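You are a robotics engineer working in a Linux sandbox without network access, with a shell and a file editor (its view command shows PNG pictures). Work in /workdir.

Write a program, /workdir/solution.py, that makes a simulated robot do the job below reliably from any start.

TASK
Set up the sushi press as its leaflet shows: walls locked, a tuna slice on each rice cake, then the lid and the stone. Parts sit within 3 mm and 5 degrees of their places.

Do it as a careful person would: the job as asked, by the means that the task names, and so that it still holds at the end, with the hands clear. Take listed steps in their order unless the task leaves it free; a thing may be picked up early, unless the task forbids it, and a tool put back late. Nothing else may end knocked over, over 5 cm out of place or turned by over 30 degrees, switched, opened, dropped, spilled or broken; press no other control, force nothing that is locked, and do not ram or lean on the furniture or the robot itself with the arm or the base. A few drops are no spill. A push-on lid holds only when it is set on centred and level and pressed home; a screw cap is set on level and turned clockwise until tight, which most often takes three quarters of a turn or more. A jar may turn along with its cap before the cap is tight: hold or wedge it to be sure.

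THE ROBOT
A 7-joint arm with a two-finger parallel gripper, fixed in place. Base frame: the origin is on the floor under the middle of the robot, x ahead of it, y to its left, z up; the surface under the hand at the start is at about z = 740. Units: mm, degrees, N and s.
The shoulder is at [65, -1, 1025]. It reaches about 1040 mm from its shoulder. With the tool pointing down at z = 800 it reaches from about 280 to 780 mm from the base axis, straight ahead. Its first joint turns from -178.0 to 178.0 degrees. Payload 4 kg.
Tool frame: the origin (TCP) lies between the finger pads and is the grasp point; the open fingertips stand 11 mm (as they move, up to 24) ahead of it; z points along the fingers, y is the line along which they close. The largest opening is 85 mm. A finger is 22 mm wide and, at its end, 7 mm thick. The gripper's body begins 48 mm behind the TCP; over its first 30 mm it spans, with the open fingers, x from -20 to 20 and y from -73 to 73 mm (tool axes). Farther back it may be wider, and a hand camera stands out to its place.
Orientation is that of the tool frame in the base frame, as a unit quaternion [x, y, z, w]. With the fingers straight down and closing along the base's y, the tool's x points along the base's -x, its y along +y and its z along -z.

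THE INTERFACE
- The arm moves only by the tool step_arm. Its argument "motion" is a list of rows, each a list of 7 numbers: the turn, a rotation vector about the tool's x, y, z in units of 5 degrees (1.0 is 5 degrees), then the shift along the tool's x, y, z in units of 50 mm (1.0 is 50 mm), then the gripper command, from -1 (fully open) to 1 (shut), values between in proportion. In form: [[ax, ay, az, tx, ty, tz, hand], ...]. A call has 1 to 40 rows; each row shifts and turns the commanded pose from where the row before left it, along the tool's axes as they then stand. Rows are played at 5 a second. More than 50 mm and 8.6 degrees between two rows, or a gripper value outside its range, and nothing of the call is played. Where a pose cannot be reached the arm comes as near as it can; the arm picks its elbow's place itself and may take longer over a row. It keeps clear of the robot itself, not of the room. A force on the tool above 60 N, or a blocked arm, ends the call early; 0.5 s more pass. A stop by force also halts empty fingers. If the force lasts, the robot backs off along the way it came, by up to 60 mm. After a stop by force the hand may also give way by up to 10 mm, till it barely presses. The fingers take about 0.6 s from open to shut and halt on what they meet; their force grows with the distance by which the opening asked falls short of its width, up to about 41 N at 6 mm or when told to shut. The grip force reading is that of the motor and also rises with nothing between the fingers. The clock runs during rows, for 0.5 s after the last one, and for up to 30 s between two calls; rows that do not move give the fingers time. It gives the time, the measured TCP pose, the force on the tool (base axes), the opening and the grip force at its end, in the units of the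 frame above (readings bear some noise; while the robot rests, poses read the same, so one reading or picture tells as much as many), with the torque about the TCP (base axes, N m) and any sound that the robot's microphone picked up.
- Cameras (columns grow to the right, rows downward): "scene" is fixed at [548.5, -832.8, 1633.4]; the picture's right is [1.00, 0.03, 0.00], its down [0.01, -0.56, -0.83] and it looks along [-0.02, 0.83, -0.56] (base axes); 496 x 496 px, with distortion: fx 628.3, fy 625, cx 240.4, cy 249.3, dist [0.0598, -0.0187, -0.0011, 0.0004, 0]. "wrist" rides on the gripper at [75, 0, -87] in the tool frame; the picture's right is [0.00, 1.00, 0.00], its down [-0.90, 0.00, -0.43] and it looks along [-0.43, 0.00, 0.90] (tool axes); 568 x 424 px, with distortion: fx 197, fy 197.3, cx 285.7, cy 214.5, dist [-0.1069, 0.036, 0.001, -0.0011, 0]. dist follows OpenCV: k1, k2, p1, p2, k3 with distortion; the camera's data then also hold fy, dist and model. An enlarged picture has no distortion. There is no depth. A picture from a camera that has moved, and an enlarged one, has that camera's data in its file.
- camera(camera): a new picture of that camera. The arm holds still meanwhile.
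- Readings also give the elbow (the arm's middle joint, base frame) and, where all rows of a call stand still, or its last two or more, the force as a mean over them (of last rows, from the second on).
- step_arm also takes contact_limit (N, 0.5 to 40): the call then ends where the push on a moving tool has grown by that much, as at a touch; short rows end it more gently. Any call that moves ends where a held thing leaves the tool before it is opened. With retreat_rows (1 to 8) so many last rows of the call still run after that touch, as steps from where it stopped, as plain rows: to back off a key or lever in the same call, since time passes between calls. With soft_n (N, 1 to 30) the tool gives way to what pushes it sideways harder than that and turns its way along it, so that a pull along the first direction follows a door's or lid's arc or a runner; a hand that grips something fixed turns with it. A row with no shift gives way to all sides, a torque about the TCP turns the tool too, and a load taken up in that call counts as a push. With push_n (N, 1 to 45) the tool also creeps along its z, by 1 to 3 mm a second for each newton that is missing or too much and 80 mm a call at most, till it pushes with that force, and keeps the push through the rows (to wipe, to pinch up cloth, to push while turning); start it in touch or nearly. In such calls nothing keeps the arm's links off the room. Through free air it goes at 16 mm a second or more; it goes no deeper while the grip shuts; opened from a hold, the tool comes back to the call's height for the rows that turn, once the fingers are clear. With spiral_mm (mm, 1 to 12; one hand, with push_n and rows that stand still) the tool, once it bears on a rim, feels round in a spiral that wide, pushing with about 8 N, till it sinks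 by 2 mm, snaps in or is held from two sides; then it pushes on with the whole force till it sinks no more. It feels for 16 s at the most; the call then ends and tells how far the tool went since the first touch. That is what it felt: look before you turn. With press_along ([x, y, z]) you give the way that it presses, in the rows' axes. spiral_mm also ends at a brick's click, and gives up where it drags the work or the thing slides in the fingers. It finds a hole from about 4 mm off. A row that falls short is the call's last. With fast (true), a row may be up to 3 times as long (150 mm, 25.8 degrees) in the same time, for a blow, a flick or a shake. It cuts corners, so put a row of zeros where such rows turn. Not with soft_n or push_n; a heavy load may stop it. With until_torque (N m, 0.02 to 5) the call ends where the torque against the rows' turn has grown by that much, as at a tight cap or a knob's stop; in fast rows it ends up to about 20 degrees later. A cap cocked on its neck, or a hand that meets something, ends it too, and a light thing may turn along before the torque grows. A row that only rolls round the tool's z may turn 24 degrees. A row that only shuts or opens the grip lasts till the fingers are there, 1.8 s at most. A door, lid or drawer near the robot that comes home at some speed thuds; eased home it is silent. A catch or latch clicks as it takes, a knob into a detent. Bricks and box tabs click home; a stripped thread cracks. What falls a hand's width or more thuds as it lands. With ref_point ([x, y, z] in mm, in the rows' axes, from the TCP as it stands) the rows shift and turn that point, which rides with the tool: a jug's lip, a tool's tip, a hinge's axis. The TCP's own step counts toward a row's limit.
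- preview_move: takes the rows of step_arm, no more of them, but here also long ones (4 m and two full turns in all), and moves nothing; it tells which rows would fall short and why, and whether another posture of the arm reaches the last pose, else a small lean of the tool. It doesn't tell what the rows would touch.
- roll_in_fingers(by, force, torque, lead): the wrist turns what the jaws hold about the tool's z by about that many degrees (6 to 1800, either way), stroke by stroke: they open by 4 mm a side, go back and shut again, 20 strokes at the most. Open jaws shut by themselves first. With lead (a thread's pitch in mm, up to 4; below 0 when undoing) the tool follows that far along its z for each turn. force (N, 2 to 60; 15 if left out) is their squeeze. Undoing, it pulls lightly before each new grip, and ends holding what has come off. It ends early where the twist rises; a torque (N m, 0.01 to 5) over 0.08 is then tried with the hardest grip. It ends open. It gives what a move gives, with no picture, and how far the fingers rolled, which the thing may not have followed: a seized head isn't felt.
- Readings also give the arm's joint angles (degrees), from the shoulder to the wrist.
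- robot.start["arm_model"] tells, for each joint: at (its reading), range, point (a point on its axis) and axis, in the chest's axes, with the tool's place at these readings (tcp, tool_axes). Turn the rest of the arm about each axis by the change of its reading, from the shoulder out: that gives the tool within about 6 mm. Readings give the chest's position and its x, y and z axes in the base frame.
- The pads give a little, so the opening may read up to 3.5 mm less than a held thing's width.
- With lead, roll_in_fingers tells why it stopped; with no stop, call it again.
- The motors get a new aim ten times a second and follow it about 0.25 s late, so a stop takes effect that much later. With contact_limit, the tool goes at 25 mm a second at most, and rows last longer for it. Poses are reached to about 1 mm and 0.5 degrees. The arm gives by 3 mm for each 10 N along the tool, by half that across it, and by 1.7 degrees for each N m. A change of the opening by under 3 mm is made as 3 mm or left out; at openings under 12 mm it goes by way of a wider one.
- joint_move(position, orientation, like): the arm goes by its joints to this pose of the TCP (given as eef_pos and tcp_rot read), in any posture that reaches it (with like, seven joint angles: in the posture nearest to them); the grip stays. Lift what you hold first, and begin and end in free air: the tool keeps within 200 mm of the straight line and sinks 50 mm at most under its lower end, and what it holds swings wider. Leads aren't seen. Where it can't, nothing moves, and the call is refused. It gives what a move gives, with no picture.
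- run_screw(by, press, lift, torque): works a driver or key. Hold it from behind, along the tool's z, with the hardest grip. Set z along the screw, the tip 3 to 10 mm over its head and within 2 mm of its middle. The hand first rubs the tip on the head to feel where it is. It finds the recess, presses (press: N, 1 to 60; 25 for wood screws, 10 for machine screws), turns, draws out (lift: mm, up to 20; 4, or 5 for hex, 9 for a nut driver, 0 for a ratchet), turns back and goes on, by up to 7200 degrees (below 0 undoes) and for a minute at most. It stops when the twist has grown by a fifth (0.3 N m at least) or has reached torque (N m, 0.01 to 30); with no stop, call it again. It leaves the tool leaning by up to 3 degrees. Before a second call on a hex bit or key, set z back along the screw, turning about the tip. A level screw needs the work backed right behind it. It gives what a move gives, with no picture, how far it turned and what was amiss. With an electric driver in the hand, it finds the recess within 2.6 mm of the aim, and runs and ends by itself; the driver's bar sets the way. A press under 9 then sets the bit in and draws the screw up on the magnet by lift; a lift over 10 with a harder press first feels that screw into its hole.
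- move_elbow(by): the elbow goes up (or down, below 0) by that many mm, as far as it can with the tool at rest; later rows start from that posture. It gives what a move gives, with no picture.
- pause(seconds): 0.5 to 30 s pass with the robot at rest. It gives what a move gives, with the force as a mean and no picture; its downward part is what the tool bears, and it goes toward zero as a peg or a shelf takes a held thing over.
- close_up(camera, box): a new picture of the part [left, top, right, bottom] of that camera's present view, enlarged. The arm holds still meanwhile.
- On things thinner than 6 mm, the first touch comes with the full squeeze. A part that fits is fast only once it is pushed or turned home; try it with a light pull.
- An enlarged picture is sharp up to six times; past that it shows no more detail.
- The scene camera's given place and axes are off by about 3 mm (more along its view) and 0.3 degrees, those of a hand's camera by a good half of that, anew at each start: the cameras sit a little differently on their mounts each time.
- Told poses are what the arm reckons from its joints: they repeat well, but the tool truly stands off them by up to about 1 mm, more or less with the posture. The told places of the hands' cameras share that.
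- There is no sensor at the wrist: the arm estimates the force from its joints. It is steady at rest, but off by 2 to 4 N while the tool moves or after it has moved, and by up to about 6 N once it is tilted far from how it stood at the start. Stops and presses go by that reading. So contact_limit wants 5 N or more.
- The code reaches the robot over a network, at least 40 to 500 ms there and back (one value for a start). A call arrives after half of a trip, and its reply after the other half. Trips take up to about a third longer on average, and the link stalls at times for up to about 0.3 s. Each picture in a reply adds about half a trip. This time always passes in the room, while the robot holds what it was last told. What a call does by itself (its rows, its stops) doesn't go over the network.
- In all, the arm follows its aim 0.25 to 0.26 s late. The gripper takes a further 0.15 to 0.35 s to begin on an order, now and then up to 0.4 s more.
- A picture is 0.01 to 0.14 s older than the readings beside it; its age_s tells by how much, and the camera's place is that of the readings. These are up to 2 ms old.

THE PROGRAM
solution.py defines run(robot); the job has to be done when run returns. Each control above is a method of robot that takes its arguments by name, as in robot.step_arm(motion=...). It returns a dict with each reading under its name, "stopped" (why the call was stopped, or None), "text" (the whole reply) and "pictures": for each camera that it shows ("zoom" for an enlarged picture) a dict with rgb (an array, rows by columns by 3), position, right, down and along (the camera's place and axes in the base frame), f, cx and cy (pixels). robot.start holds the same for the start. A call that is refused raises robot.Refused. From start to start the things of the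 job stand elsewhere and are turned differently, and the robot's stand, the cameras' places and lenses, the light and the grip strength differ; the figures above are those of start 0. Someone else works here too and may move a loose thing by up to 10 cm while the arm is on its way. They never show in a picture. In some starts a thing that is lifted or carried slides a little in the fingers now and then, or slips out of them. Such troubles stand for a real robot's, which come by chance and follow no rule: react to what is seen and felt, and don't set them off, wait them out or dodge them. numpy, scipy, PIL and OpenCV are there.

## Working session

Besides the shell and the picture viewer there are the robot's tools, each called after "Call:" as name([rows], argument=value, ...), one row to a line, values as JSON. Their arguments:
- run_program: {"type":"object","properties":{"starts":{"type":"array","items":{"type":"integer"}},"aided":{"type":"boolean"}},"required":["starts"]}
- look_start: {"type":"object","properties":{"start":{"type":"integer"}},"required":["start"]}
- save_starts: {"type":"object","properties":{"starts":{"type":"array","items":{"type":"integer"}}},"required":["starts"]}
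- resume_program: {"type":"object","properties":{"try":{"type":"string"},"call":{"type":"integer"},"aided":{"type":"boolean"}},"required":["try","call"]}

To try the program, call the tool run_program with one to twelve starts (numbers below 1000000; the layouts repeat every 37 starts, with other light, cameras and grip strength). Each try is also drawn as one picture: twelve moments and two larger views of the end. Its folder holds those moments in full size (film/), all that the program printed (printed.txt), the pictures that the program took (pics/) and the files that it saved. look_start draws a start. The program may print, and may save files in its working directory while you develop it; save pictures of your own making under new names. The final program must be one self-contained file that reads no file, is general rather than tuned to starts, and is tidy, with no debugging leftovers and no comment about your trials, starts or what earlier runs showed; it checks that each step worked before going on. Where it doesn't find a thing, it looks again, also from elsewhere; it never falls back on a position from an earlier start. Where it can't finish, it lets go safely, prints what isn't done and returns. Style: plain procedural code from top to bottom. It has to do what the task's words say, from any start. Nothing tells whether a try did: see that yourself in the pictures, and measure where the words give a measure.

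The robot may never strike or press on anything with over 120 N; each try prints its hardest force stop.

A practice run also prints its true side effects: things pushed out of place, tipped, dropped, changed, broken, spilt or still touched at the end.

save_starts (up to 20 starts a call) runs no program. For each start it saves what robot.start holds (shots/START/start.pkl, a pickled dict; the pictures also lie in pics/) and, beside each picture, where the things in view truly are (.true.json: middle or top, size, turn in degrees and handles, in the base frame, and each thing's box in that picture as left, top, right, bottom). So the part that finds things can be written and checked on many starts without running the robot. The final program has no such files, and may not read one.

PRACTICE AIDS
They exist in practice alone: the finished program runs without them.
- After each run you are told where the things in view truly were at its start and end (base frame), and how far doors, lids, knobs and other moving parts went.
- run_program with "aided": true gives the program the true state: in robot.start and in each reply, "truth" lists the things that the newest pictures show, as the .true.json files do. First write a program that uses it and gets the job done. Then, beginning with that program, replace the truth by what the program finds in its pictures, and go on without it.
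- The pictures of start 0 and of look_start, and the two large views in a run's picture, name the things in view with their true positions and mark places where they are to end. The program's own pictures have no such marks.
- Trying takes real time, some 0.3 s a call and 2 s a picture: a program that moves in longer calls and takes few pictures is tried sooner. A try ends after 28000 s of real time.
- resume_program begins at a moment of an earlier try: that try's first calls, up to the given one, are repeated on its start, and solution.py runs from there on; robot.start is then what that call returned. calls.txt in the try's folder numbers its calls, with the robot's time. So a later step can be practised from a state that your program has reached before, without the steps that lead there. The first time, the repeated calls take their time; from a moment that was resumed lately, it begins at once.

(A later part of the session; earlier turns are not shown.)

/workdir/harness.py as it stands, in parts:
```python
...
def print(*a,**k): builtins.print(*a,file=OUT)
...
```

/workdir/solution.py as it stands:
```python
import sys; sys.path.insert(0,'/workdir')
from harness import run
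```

View /tmp/a.png

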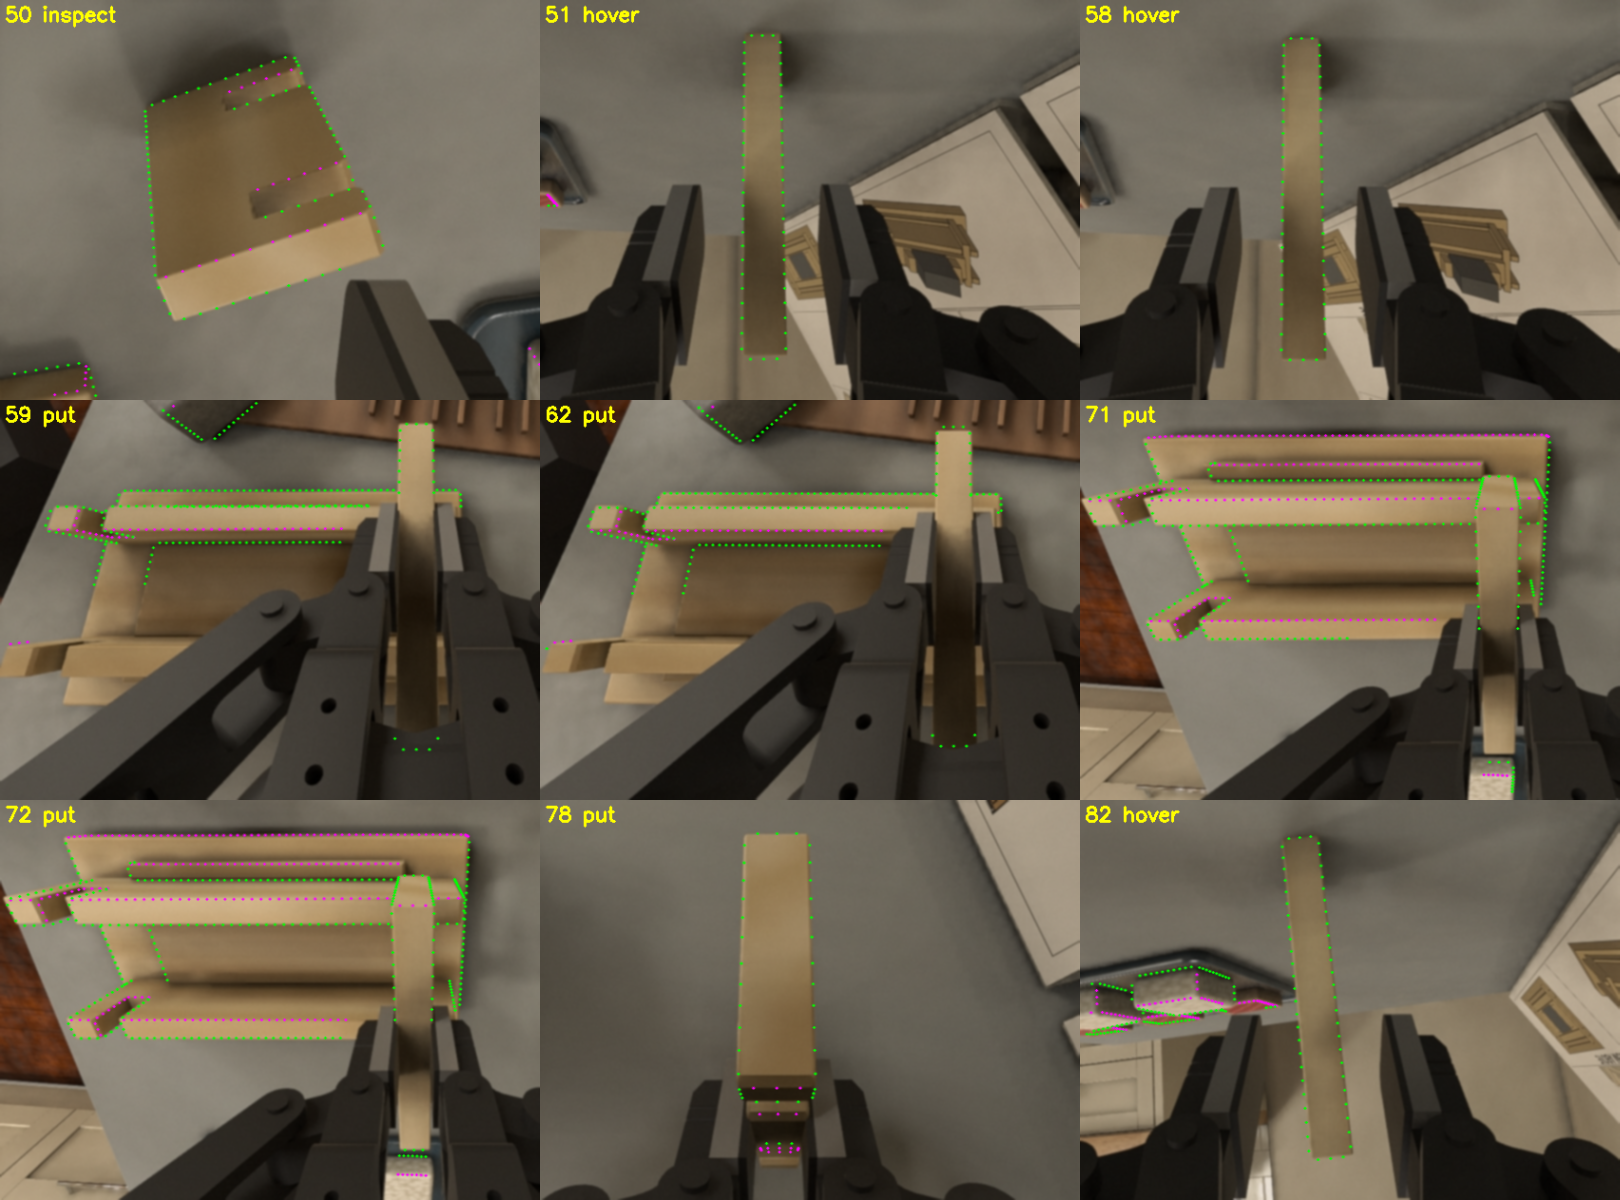

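```bash
cd /workdir && grep -nE ' (28[1-8]|34[1-8]|385|39[0-5])\.' runs/018_start0/calls.txt | cut -d: -f2 | tr '\n' ';'; cat > exp2.py <<'EOF'
import numpy as np
def run(robot):
    for cam in ('wrist','scene'):
        r=robot.camera(camera=cam)
        print(r['eef_pos'],r['tcp_rot'])
        for t in r['truth'] if isinstance(r['truth'],list) else r['truth']['things']:
            if 'short' in t['name']: print({k:v for k,v in t.items() if k!='box'})
EOF
cp exp2.py solution.py
```

```text
169 281.5 s step_arm;170 282.8 s step_arm;171 287.6 s step_arm;172 287.8 s close_up;213 341.4 s step_arm;214 342.6 s step_arm;215 347.3 s step_arm;216 348.2 s step_arm;217 348.4 s close_up;243 385.1 s step_arm;245 395.1 s step_arm;246 395.2 s close_up;
```

```bash
cd /workdir && ls && cat build.sh && wc -l src/*.py && cat src/a_head.py src/b_shapes.py
```

```text
__pycache__
backup_v1.py
build.sh
core.py
dev.py
ed.py
exp1.py
exp2.py
harness.py
lg.sh
mont.py
pics
runs
sheet.py
shots
showlog.py
solution.py
solution_harness.py
src
start0
t1.py
t2.py
t3.py
t4.py
t5.py
t6.py
t7.py
t8.py
tab.py
tools.py
#!/bin/bash
cd /workdir; cat src/[a-z]_*.py > core.py
   70 src/a_head.py
   79 src/b_shapes.py
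  191 src/c_fit.py
  184 src/d_find.py
  156 src/e_arm.py
  233 src/f_plan.py
  393 src/g_work.py
 1306 total
"""Sets up the sushi press: long walls, short walls, rice, tuna, lid, stone.

The parts are found and measured by fitting their shapes to pictures of the hand's camera.
A pose is a 4 x 4 matrix in the base frame; lengths are in mm and angles in degrees.
"""
import functools
import itertools

import cv2
import numpy as np
from scipy.spatial import ConvexHull
from scipy.spatial.transform import Rotation

TABLE = 740.0
EX, EY, EZ = np.eye(3)


# ---------------------------------------------------------------- poses

def turn(axis, angle):
    """Rotation matrix of a turn about a unit axis."""
    return Rotation.from_rotvec(np.radians(angle) * np.asarray(axis, float)).as_matrix()


def pose(place=(0, 0, 0), axes=np.eye(3)):
    matrix = np.eye(4)
    matrix[:3, :3], matrix[:3, 3] = axes, place
    return matrix


def inverse(matrix):
    return pose(-matrix[:3, :3].T @ matrix[:3, 3], matrix[:3, :3].T)


def apply(matrix, points):
    return np.asarray(points, float) @ matrix[:3, :3].T + matrix[:3, 3]


def shifted(matrix, by):
    return pose(matrix[:3, 3] + by, matrix[:3, :3])


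def unit(vectors):
    return vectors / (np.linalg.norm(vectors, axis=-1, keepdims=True) + 1e-12)


def turn_between(start, end):
    """Rotation vector, in base axes, that takes one pose's axes to the other's."""
    return np.degrees(Rotation.from_matrix(end[:3, :3] @ start[:3, :3].T).as_rotvec())


def nudged(matrix, change):
    """The pose turned about its origin by change[:3] and shifted by change[3:], axes kept square."""
    axes = Rotation.from_rotvec(np.radians(change[:3])).as_matrix() @ matrix[:3, :3]
    return pose(matrix[:3, 3] + change[3:], 1.5 * axes - 0.5 * axes @ axes.T @ axes)


def levelled(place):
    """The pose with the axis that is nearest to the vertical turned right into it."""
    axis = place[:3, abs(place[2, :3]).argmax()]
    return nudged(place, np.r_[np.degrees(np.arcsin(np.cross(axis, EZ) * np.sign(axis[2]))), 0, 0, 0])


def heading(vector):
    return np.degrees(np.arctan2(vector[1], vector[0]))


def wrapped(angle):
    return (angle + 180) % 360 - 180


# ---------------------------------------------------------------- shapes

def mirrored(x, y, z):
    """A box, given by its three spans, together with its mirror images in x and y."""
    spans = {(tuple(sorted(sx * v for v in x)), tuple(sorted(sy * v for v in y)), z)
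             for sx in (1, -1) for sy in (1, -1)}
    return [np.array(span, float).T for span in sorted(spans)]


def within(boxes, points, margin=0.0):
    """Which points lie in one of the boxes, each given by its low and high corner."""
    points = points[..., None, :]
    return ((points > boxes[:, 0] - margin) & (points < boxes[:, 1] + margin)).all(-1).any(-1)


def spread(low, high, step, inset):
    count = max(1, int(round((high - low - 2 * inset) / step)))
    return low + inset + (np.arange(count) + 0.5) * (high - low - 2 * inset) / count


def shape(boxes, radius, colour):
    """A solid made of boxes, with points along its outer edges and on its faces."""
    boxes = np.array(boxes)
    edges, faces = [], []
    for box, k in itertools.product(boxes, range(3)):
        i, j = (k + 1) % 3, (k + 2) % 3
        ek, ei, ej = np.eye(3)[[k, i, j]]
        for si, sj, t in itertools.product((0, 1), (0, 1), spread(*box[:, k], 4, radius)):
            point = ek * t + ei * box[si, i] + ej * box[sj, j]
            a, b = ei * (2 * si - 1), ej * (2 * sj - 1)
            if not within(boxes, point + 0.3 * np.array([a + b, a - b, b - a])).any():
                edges.append((point, ek, a, b))
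        for side, u, v in itertools.product((0, 1), spread(*box[:, i], 8, 1),
                                            spread(*box[:, j], 8, 1)):
            point, normal = ek * box[side, k] + ei * u + ej * v, ek * (2 * side - 1)
            if not within(boxes, point + 0.3 * normal):
                faces.append((point, normal))
    return {"boxes": boxes, "half": boxes[:, 1].max(0), "radius": radius, "colour": colour,
            "edges": np.array(edges), "faces": np.array(faces)}


SHAPES = {
    "base": shape(mirrored((-110, 110), (-60, 60), (-12, 4))
                  + mirrored((-74.4, 74.4), (-25.4, 25.4), (4, 12))
                  + mirrored((-74.4, 74.4), (38.6, 47.4), (4, 12)), 1.0, "wood"),
    "long wall": shape(mirrored((-102, 102), (-6, 6), (-24, 0))
                       + mirrored((-74.4, 74.4), (-6, 6), (0, 24))
                       + mirrored((87.6, 102), (-6, 6), (0, 24)), 0.6, "wood"),
    "short wall": shape(mirrored((-50, 50), (-6, 6), (0, 24))
                        + mirrored((-25.4, 25.4), (-6, 6), (-24, 0))
                        + mirrored((38.6, 50), (-6, 6), (-24, 0)), 0.6, "wood"),
    "lid": shape(mirrored((-74, 74), (-25, 25), (-17, -1))
                 + mirrored((40, 56), (-20, 20), (-1, 17)), 1.0, "wood"),
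    "stone": shape(mirrored((-37, 37), (-23, 23), (-22.5, 22.5)), 4.0, "grey"),
    "rice cake": shape(mirrored((-23.5, 23.5), (-23.5, 23.5), (-10, 10)), 3.6, "rice"),
    "tuna slice": shape(mirrored((-23, 23), (-23, 23), (-5.5, 5.5)), 0.0, "tuna"),
}
# A slice is measured by the red field on its top.
SHAPES["tuna slice"]["edges"] = np.array([
    edge for edge in shape(mirrored((-19.5, 19.5), (-19.5, 19.5), (5, 5.5)), 0, "")["edges"]
    if edge[0, 2] == 5.5])


def fingertip(width):
    """How far the fingertips stand ahead of the TCP at this opening."""
    return np.sqrt(57.5 ** 2 - (width / 2 - 5.7) ** 2) - 33.0


def hand_boxes(width):
    """The fingers, their links and the gripper's body, in the tool frame."""
    tip, gap = fingertip(width), width / 2
    return np.array(mirrored((-11, 11), (gap, gap + 8), (tip - 7, tip))
                    + mirrored((-11, 11), (gap, gap + 14), (tip - 37, tip - 7))
                    + mirrored((-19.5, 19.5), (gap - 1, gap + 31), (tip - 52, tip - 37))
                    + mirrored((-20, 20), (min(gap, 8), max(gap + 31, 66)), (-80, tip - 52))
                    + mirrored((-20, 20), (-38, 38), (-80, -64))
                    + mirrored((-38, 38), (-45, 45), (-150, -80)))
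```

```bash
cd /workdir && cat src/c_fit.py src/d_find.py
```

```text
# ---------------------------------------------------------------- fitting shapes to pictures

MOUNT = np.zeros(6)  # how the hand's camera sits off its told place, in its own axes
TINT = {}  # the table's colour as each camera sees it


def told_camera(picture):
    axes = np.array([picture[name] for name in ("right", "down", "along")]).T
    return pose(picture["position"], Rotation.from_matrix(axes).as_matrix())


def make_view(picture, tool=None, width=None):
    """A picture without distortion, with its camera's data and the hand's state."""
    rgb, f, cx, cy = picture["rgb"], picture["f"], picture["cx"], picture["cy"]
    if "dist" in picture:
        lens = np.array([[f, 0, cx], [0, picture["fy"], cy], [0, 0, 1]])
        plain = np.array([[f, 0, cx], [0, f, cy], [0, 0, 1]])
        rgb = cv2.undistort(rgb, lens, np.array(picture["dist"], float), None, plain)
    return {"rgb": cv2.GaussianBlur(rgb.astype(np.float32), (0, 0), 0.8), "f": f,
            "centre": np.array([cx, cy]), "told": told_camera(picture), "tool": tool, "width": width}


def camera_of(view):
    return view["told"] if view["tool"] is None else view["told"] @ nudged(np.eye(4), MOUNT)


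def project(view, points):
    """Pixels of points, and the points in the camera's frame."""
    local = apply(inverse(camera_of(view)), points)
    return view["centre"] + view["f"] * local[..., :2] / np.maximum(local[..., 2:], 1), local


def in_picture(view, pixels, border=2):
    size = np.array(view["rgb"].shape[1::-1])
    return ((pixels > border) & (pixels < size - 1 - border)).all(-1)


def sample(image, pixels):
    """Values of an image at a two-dimensional array of pixels."""
    return cv2.remap(image, pixels.astype(np.float32), None, cv2.INTER_LINEAR,
                     borderMode=cv2.BORDER_REPLICATE)


def ramp(value, zero, one):
    return np.clip((value - zero) / (one - zero), 0, 1)


def log_colour(rgb):
    """Redness, yellowness and lightness, as logarithms."""
    return np.log(rgb + 4) @ np.array([[1, 0, 1 / 3], [-1, 1, 1 / 3], [0, -1, 1 / 3]], np.float32)


def learn_tint(views):
    """Takes the commonest grey in one camera's views as the colour of the table."""
    pixels = np.vstack([log_colour(view["rgb"][::4, ::4]).reshape(-1, 3) for view in views])
    greys = pixels[(np.hypot(*pixels[:, :2].T) < 0.22) & (pixels[:, 2] > np.log(50))]
    tint = np.median(greys, 0)
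    for _ in range(4):
        tint = np.median(greys[np.argsort(np.hypot(*(greys - tint)[:, :2].T))[:len(greys) // 3]], 0)
    TINT[views[0]["tool"] is None] = tint


def colour_match(view, rgb, colour, in_light=False):
    """How well pixels go with a colour, from 0 to 1. Lightness counts only for things in_light."""
    red, yellow, light = np.moveaxis(log_colour(rgb) - TINT[view["tool"] is None], -1, 0)
    if colour == "wood":
        return ramp(yellow, 0.08, 0.14) * ramp(red - 0.75 * yellow, 0.08, 0) * ramp(red, -0.12, -0.05)
    if colour == "tuna":
        glare = ramp(light, 0.2, 0.35) * ramp(yellow, 0.1, 0.05) * (not in_light)
        return np.maximum(ramp(red - 1.5 * abs(yellow), 0.05, 0.2), glare)
    if colour == "rice":
        pale = ramp(abs(red - 0.04), 0.2, 0.12) * ramp(abs(yellow - 0.04), 0.24, 0.14)
        return pale * ramp(light, 0.1, 0.25) * ramp(yellow, 0.16, 0.1) if in_light else pale
    plain = ramp(np.hypot(red, yellow), 0.11, 0.06)
    if colour == "table":
        return plain * ramp(light, -0.9, -0.6)
    return plain * ramp(light, 0.1, -0.1) if in_light else ramp(np.hypot(red, yellow), 0.2, 0.1)


def shaded(boxes, place, eye, points, margin=0.0):
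    """Which points are hidden from the eye by a solid that stands at this place."""
    back = inverse(place)
    eye = apply(back, eye)
    rays = (apply(back, points) - eye)[:, None, :] + 1e-9
    low, high = (boxes[:, 0] - margin - eye) / rays, (boxes[:, 1] + margin - eye) / rays
    enter, leave = np.minimum(low, high).max(-1), np.maximum(low, high).min(-1)
    return ((enter < leave) & (enter < 1) & (leave > 0)).any(-1)


def in_sight(view, part, others, points):
    """Which points on a part show in the picture."""
    eye = camera_of(view)[:3, 3]
    seen = in_picture(view, project(view, points)[0], 4)
    seen &= ~shaded(SHAPES[part["kind"]]["boxes"], part["pose"], eye, points)
    for other in others:
        if other is not part and seen.any():
            seen[seen] = ~shaded(SHAPES[other["kind"]]["boxes"], other["pose"], eye, points[seen])
    if view["tool"] is not None:
        seen &= ~shaded(hand_boxes(view["width"]), view["tool"], eye, points, 0.5)
    return seen


def edges_in(view, part, others):
    """The part's edge points in sight: places, directions, worth and indices.

    In the picture, the part lies to the right of each direction.
    """
    model, place = SHAPES[part["kind"]], part["pose"]
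    points = apply(place, model["edges"][:, 0])
    along, a, b = (model["edges"][:, k] @ place[:3, :3].T for k in (1, 2, 3))
    to_eye = unit(camera_of(view)[:3, 3] - points)
    facing = np.sort([(to_eye * a).sum(1), (to_eye * b).sum(1)], axis=0)
    outline = facing[0] < 0.0
    weight = np.where(outline, np.where(facing[1] > 0.1, 1.0, 0.3), 0.3 * (facing[0] > 0.1))
    seen = (facing[1] > 0) & (weight > 0) & in_sight(view, part, others, points + 0.4 * (a + b))
    outward = unit(np.cross(along, to_eye))
    side = np.sign((outward * (a + b)).sum(1, keepdims=True))
    outward, along = side * outward, -side * along
    outward[~outline] = unit(a + b)[~outline]
    points = points + model["radius"] * (outward - a - b)
    points -= (model["edges"][:, 0] * part.get("squash", 0)) @ place[:3, :3].T
    return points[seen], along[seen], weight[seen], np.nonzero(seen)[0]


def match_edges(view, points, along, colour, reach):
    """Looks across each edge for the best step in the picture, up to reach (mm) away.

    Gives the distance to it, its strength, and the direction in which the edge point has to
    go to close that distance, all at the point's depth.
    """
    pixels, local = project(view, points)
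    tangent = unit(project(view, points + 0.1 * along)[0] - pixels)
    normal = tangent[:, ::-1] * [1, -1]
    scale = local[:, 2] / view["f"]
    count = int(np.clip(reach / np.median(scale), 2.5, 40) * 2)
    steps = np.arange(-count - 2, count + 3) / 2
    line = pixels[:, None] + steps[None, :, None] * normal[:, None]
    profile = sum(sample(view["rgb"], line + k * tangent[:, None]) for k in (-1.5, 0, 1.5)) / 3
    slope = profile[:, 2:] - profile[:, :-2]
    bright = slope.mean(-1)
    strength = np.sqrt(bright ** 2 + 3 * ((slope - bright[..., None]) ** 2).sum(-1))
    strength /= profile.mean((1, 2))[:, None] + 20
    before, here, after = strength[:, :-2], strength[:, 1:-1], strength[:, 2:]
    inside = sample(view["rgb"], line[:, 2:-2] - 2.5 * normal[:, None])
    sure = 0.25 + 0.75 * colour_match(view, inside, colour)
    worth = here * sure * (here >= before) * (here >= after)
    worth *= np.exp(-(2.4 * steps[2:-2] / count) ** 2)
    best = (np.arange(len(points)), worth.argmax(1))
    bend = np.minimum(before[best] - 2 * here[best] + after[best], -1e-9)
    found = steps[2:-2][best[1]] + np.clip((before[best] - after[best]) / bend / 4, -0.25, 0.25)
    pull = np.c_[normal, -(normal * local[:, :2]).sum(1) / local[:, 2]]
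    return found * scale, (here * sure)[best] * (worth[best] > 0), pull, local


def fit(part, views, others=(), reaches=(6, 4, 2.5, 1.5, 1.2), stiff=None, calibrate=False):
    """Moves a part's pose, and on request the camera's mount, onto the edges in the views.

    stiff tells how far the pose may be off its present one, as spreads of the three turns
    and three shifts in the part's own axes.
    """
    first, colour = part["pose"], SHAPES[part["kind"]]["colour"]
    prior = np.kron(np.eye(2), first[:3, :3].T) / np.array(stiff or [15] * 3 + [15] * 3)[:, None]
    mount_prior = np.diag(1 / np.array([0.2] * 3 + [2.0] * 3)) * (1 if calibrate else 1e4)
    mount_goal = np.zeros(6) if calibrate else MOUNT.copy()
    for reach in reaches:
        rows, gaps, weights = [], [], []
        for view in views:
            points, along, weight, _ = edges_in(view, part, others)
            if len(points) < 4:
                continue
            gap, strength, pull, local = match_edges(view, points, along, colour, reach)
            way = pull @ camera_of(view)[:3, :3].T
            lever = np.radians(np.cross(points - part["pose"][:3, 3], way))
            rows.append(np.c_[lever, way, -np.radians(np.cross(local, pull)), -pull])
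            gaps.append(gap)
            weights.append(0.1 * np.clip(strength / 0.06, 0, 1) ** 2 * weight)
        if not rows:
            return
        rows, gaps, weights = np.vstack(rows), np.concatenate(gaps), np.concatenate(weights)
        held = np.block([[prior, np.zeros((6, 6))], [np.zeros((6, 6)), mount_prior]])
        home = np.r_[turn_between(part["pose"], first), first[:3, 3] - part["pose"][:3, 3],
                     mount_goal - MOUNT]
        change = np.zeros(12)
        for spread_mm in reach * np.array([0.8, 0.5, 0.35, 0.35]):
            trust = weights / (1 + ((gaps - rows @ change) / spread_mm) ** 2) ** 2 / spread_mm
            change = np.linalg.solve((rows.T * trust) @ rows + held.T @ held,
                                     (rows.T * trust) @ gaps + held.T @ held @ home)
        part["pose"] = nudged(part["pose"], change[:6])
        MOUNT[:] += change[6:] * calibrate


# ---------------------------------------------------------------- finding things

CELL, LAYER = 2.5, 4.0  # spacing of the grid in which the evidence is gathered
COLOURS = ("wood", "grey", "rice", "tuna", "table")
SEEN = 0.58  # the support from which a part counts as being there
RESTS = {"+z": np.eye(3), "-z": turn(EX, 180), "+y": turn(EX, 90), "+x": turn(EY, -90),
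         "-x": turn(EY, 90)}  # a part's axes, by the side that is up
LIES = {"base": ["+z"], "long wall": ["+z", "-z", "+y"], "short wall": ["+z", "-z", "+y", "+x"],
        "lid": ["+z", "-z", "+y"], "stone": ["+z", "+x"], "rice cake": ["+z", "+x"],
        "tuna slice": ["+z"]}


def clear_of_hand(view):
    """A picture that is 1 where neither the hand nor the picture's rim is in the way."""
    rows, columns = view["rgb"].shape[:2]
    clear = np.zeros((rows, columns), np.float32)
    clear[4:-4, 4:-4] = 1
    if view["tool"] is not None:
        for low, high in hand_boxes(view["width"]):
            corners = apply(view["tool"], list(itertools.product(*zip(low - 2, high + 2))))
            pixels, local = project(view, corners)
            if local[:, 2].min() > 10:
                cv2.fillConvexPoly(clear, cv2.convexHull(pixels.astype(np.int32)), 0)
    return clear


def gather(views, centre, radius, top):
    """Edges and colours that the views show on level planes over a square of the table."""
    size, heights = int(2 * radius / CELL), np.arange(TABLE, top + LAYER, LAYER)
    corner = np.r_[centre[:2] - radius, TABLE]
    sums = np.zeros((len(heights), size, size, 3 + len(COLOURS)), np.float32)
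    for view in views:
        back = inverse(camera_of(view))
        lens = np.array([[view["f"], 0, view["centre"][0]], [0, view["f"], view["centre"][1]],
                         [0, 0, 1]]) @ back[:3]
        blur = 0.4 * CELL * view["f"] / (camera_of(view)[2, 3] - TABLE)
        smooth = cv2.GaussianBlur(view["rgb"], (0, 0), blur)
        tones = np.dstack([log_colour(smooth) * np.float32([1.5, 1.5, 1]), clear_of_hand(view)])
        colours = np.dstack([colour_match(view, smooth, name, True) for name in COLOURS])
        for layer, z in zip(sums, heights):
            plane = lens @ [[CELL, 0, corner[0]], [0, CELL, corner[1]], [0, 0, z], [0, 0, 1]]
            flags = cv2.INTER_LINEAR | cv2.WARP_INVERSE_MAP
            flat = cv2.warpPerspective(tones, plane, (size, size), flags=flags)
            depth = plane[2, 0] * np.arange(size) + plane[2, 1] * np.arange(size)[:, None]
            seen = (cv2.erode(flat[..., 3], None) > 0.99) & (depth + plane[2, 2] > 0)
            dx, dy = (cv2.Sobel(flat, -1, k, 1 - k)[seen][:, :3] / 4 for k in (1, 0))
            energy = (dx ** 2 + dy ** 2).sum(1) + 0.12 ** 2
            layer[seen] += np.c_[np.ones(len(dx)), (dy ** 2 - dx ** 2).sum(1) / energy,
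                                 -2 * (dx * dy).sum(1) / energy,
                                 cv2.warpPerspective(colours, plane, (size, size), flags=flags)[seen]]
    count = sums[..., 0] + 0.3
    maps = {name: sums[..., 3 + k] / count for k, name in enumerate(COLOURS)}
    return dict(maps, edges=(sums[..., 1] + 1j * sums[..., 2]) / count, corner=corner)


def cells_of(grid, points):
    """Flat indices of the grid's cells at these points."""
    index = np.rint((points - grid["corner"]) / [CELL, CELL, LAYER]).astype(int)
    return np.ravel_multi_index(np.moveaxis(index, -1, 0)[::-1], grid["edges"].shape, mode="clip")


def template(kind, rest):
    """What shows from above of a part that lies this way: edge points, their ways, face points."""
    edges, faces = SHAPES[kind]["edges"] @ rest.T, SHAPES[kind]["faces"] @ rest.T
    edges, faces = edges[edges[:, 2:, 2].max(1) > 0.5], faces[faces[:, 1, 2] > 0.5, 0]
    above = SHAPES[kind]["boxes"], pose(axes=rest), EZ * 1e4
    edges = edges[~shaded(*above, edges[:, 0] + 0.4 * (edges[:, 2] + edges[:, 3]))]
    faces = faces[~shaded(*above, faces + 0.4 * EZ)]
    edges, faces = edges[::1 + len(edges) // 140], faces[::1 + len(faces) // 50]
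    return edges[:, 0], edges[:, 1, 0] + 1j * edges[:, 1, 1], faces


def likeness(grid, colour, edge_cells, ways, face_cells):
    edges = (grid["edges"].ravel().take(edge_cells, mode="clip") * np.conj(ways ** 2)).real.mean(-1)
    return edges * grid[colour].ravel().take(face_cells, mode="clip").mean(-1)


def guesses(grid, kind, rest, feet, count):
    """The best level poses for a part that lies this way, with its foot at one of these heights."""
    colour, (edges, ways, faces) = SHAPES[kind]["colour"], template(kind, rest)
    half = abs(rest) @ SHAPES[kind]["half"]
    spots = np.mgrid[:grid["edges"].shape[1]:2, :grid["edges"].shape[1]:2, :1].reshape(3, -1).T
    middle = faces[np.hypot(*faces[:, :2].T).argmin(), 2] * EZ
    found = []
    for foot in feet:
        places = grid["corner"] + CELL * spots + EZ * (foot - TABLE + half[2])
        places = places[grid[colour].ravel()[cells_of(grid, places + middle)] > 0.3]
        if not len(places):
            continue
        origin = np.r_[grid["corner"][:2] + CELL * 60, places[0, 2]]
        starts = (cells_of(grid, places) - cells_of(grid, origin))[:, None]
        for yaw in np.arange(0, 360 if abs(rest[2, 2]) < 0.5 else 180, 300 / half[:2].max()):
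            place = pose(origin, turn(EZ, yaw))
            scores = likeness(grid, colour, starts + cells_of(grid, apply(place, edges)),
                              ways * np.exp(1j * np.radians(yaw)),
                              starts + cells_of(grid, apply(place, faces)))
            found += [(scores[k], pose(places[k], turn(EZ, yaw))) for k in np.argsort(-scores)[:25]]
    best = []
    for _, place in sorted(found, key=lambda guess: -guess[0]):
        if len(best) < count and all(np.linalg.norm(place[:2, 3] - other[:2, 3]) > 18
                                     or abs(place[:3, 0] @ other[:3, 0]) < 0.9 for other in best):
            best.append(place)
    return best


def polished(grid, kind, rest, place):
    """A guess, improved by trying poses around it, tilted ones too. Gives score and pose."""
    edges, ways, faces = template(kind, rest)
    random, width = np.random.default_rng(0), np.array([6.0, 6, 3, 4, 4, 3])
    for _ in range(7):
        changes = random.normal(0, width, (200, 6))
        axes = Rotation.from_rotvec(np.radians(changes[:, :3])).as_matrix() @ place[:3, :3]
        cells = [cells_of(grid, points @ axes.transpose(0, 2, 1) + place[:3, 3]
                          + changes[:, None, 3:]) for points in (edges, faces)]
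        scores = likeness(grid, SHAPES[kind]["colour"], cells[0],
                          ways * (axes[:, 0, :1] + 1j * axes[:, 1, :1]), cells[1])
        best = np.argsort(-scores)[:16]
        place, width = nudged(place, changes[best].mean(0)), 0.4 * width + 0.6 * changes[best].std(0)
    return scores[best].mean(), place @ pose(axes=rest)


def support(part, views, others):
    """How well the views bear a part out, from 0 to 1: by its outline and by its colour."""
    model = SHAPES[part["kind"]]
    hits, tries, colour = np.zeros(3), np.zeros(3), []
    for view in views:
        points, along, weight, index = edges_in(view, part, others)
        if len(points) < 4:
            continue
        gap, strength, _, local = match_edges(view, points, along, model["colour"], 3)
        slack = 0.8 + 0.7 * local[:, 2] / view["f"]
        ways = model["edges"][index, 1]
        hits += (weight * ramp(strength, 0.01, 0.04) * ramp(abs(gap), 1.6 * slack, slack)) @ ways
        tries += weight @ ways
        normals = model["faces"][:, 1] @ part["pose"][:3, :3].T
        points = apply(part["pose"], model["faces"][:, 0]) + 0.4 * normals
        points = points[(normals[:, 2] > 0.5) & in_sight(view, part, others, points)]
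        if len(points):
            rgb = sample(view["rgb"], project(view, points)[0][None])[0]
            colour += list(colour_match(view, rgb, model["colour"]))
    share = np.sqrt(tries)
    outline = share @ (hits / (tries + 1)) / max(share.sum(), 1)
    return outline * ramp(np.sum(colour) / (len(colour) + 1), 0.1, 0.7)


def overlap(part, other):
    """Whether two parts would take up the same room."""
    for a, b in ((part, other), (other, part)):
        points = apply(inverse(b["pose"]) @ a["pose"], SHAPES[a["kind"]]["faces"][:, 0]
                       - 4 * SHAPES[a["kind"]]["faces"][:, 1])
        if within(SHAPES[b["kind"]]["boxes"], points).mean() > 0.04:
            return True
    return False


def search(views, grid, wanted, known, feet, likely=()):
    """The parts of the wanted kinds (one entry for each) that the views show beside the known.

    likely holds kinds and poses that are tried whatever the grid shows.
    """
    found = []
    for kind in sorted(set(wanted)):
        count = wanted.count(kind)
        poses = [polished(grid, kind, RESTS[side], place) for side in LIES[kind]
                 for place in guesses(grid, kind, RESTS[side], feet, 6 + 3 * count)]
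        poses += [(1, place) for name, place in likely if name == kind]
        tried = []
        for score, place in sorted(poses, key=lambda guess: -guess[0]):
            part = {"kind": kind, "pose": place}
            if len(tried) >= 6 + 4 * count + len(likely) or any(overlap(part, other) for other in known) or any(
                    np.abs(abs(inverse(place) @ other) - np.eye(4))[:3, 3].max() < 5
                    and place[2, :3] @ other[2, :3] > 0.99 for other in tried):
                continue
            tried.append(place)
            fit(part, views, known, (5, 3, 2, 1.5))
            found.append(dict(part, support=support(part, views, known), score=score))
    chosen, wanted = [], list(wanted)
    for part in sorted(found, key=lambda part: -part["support"] - 0.03 * part["pose"][2, 2]):
        if (part["support"] > SEEN and part["kind"] in wanted
                and not any(overlap(part, other) for other in known + chosen)):
            chosen.append(part)
            wanted.remove(part["kind"])
    return chosen
```

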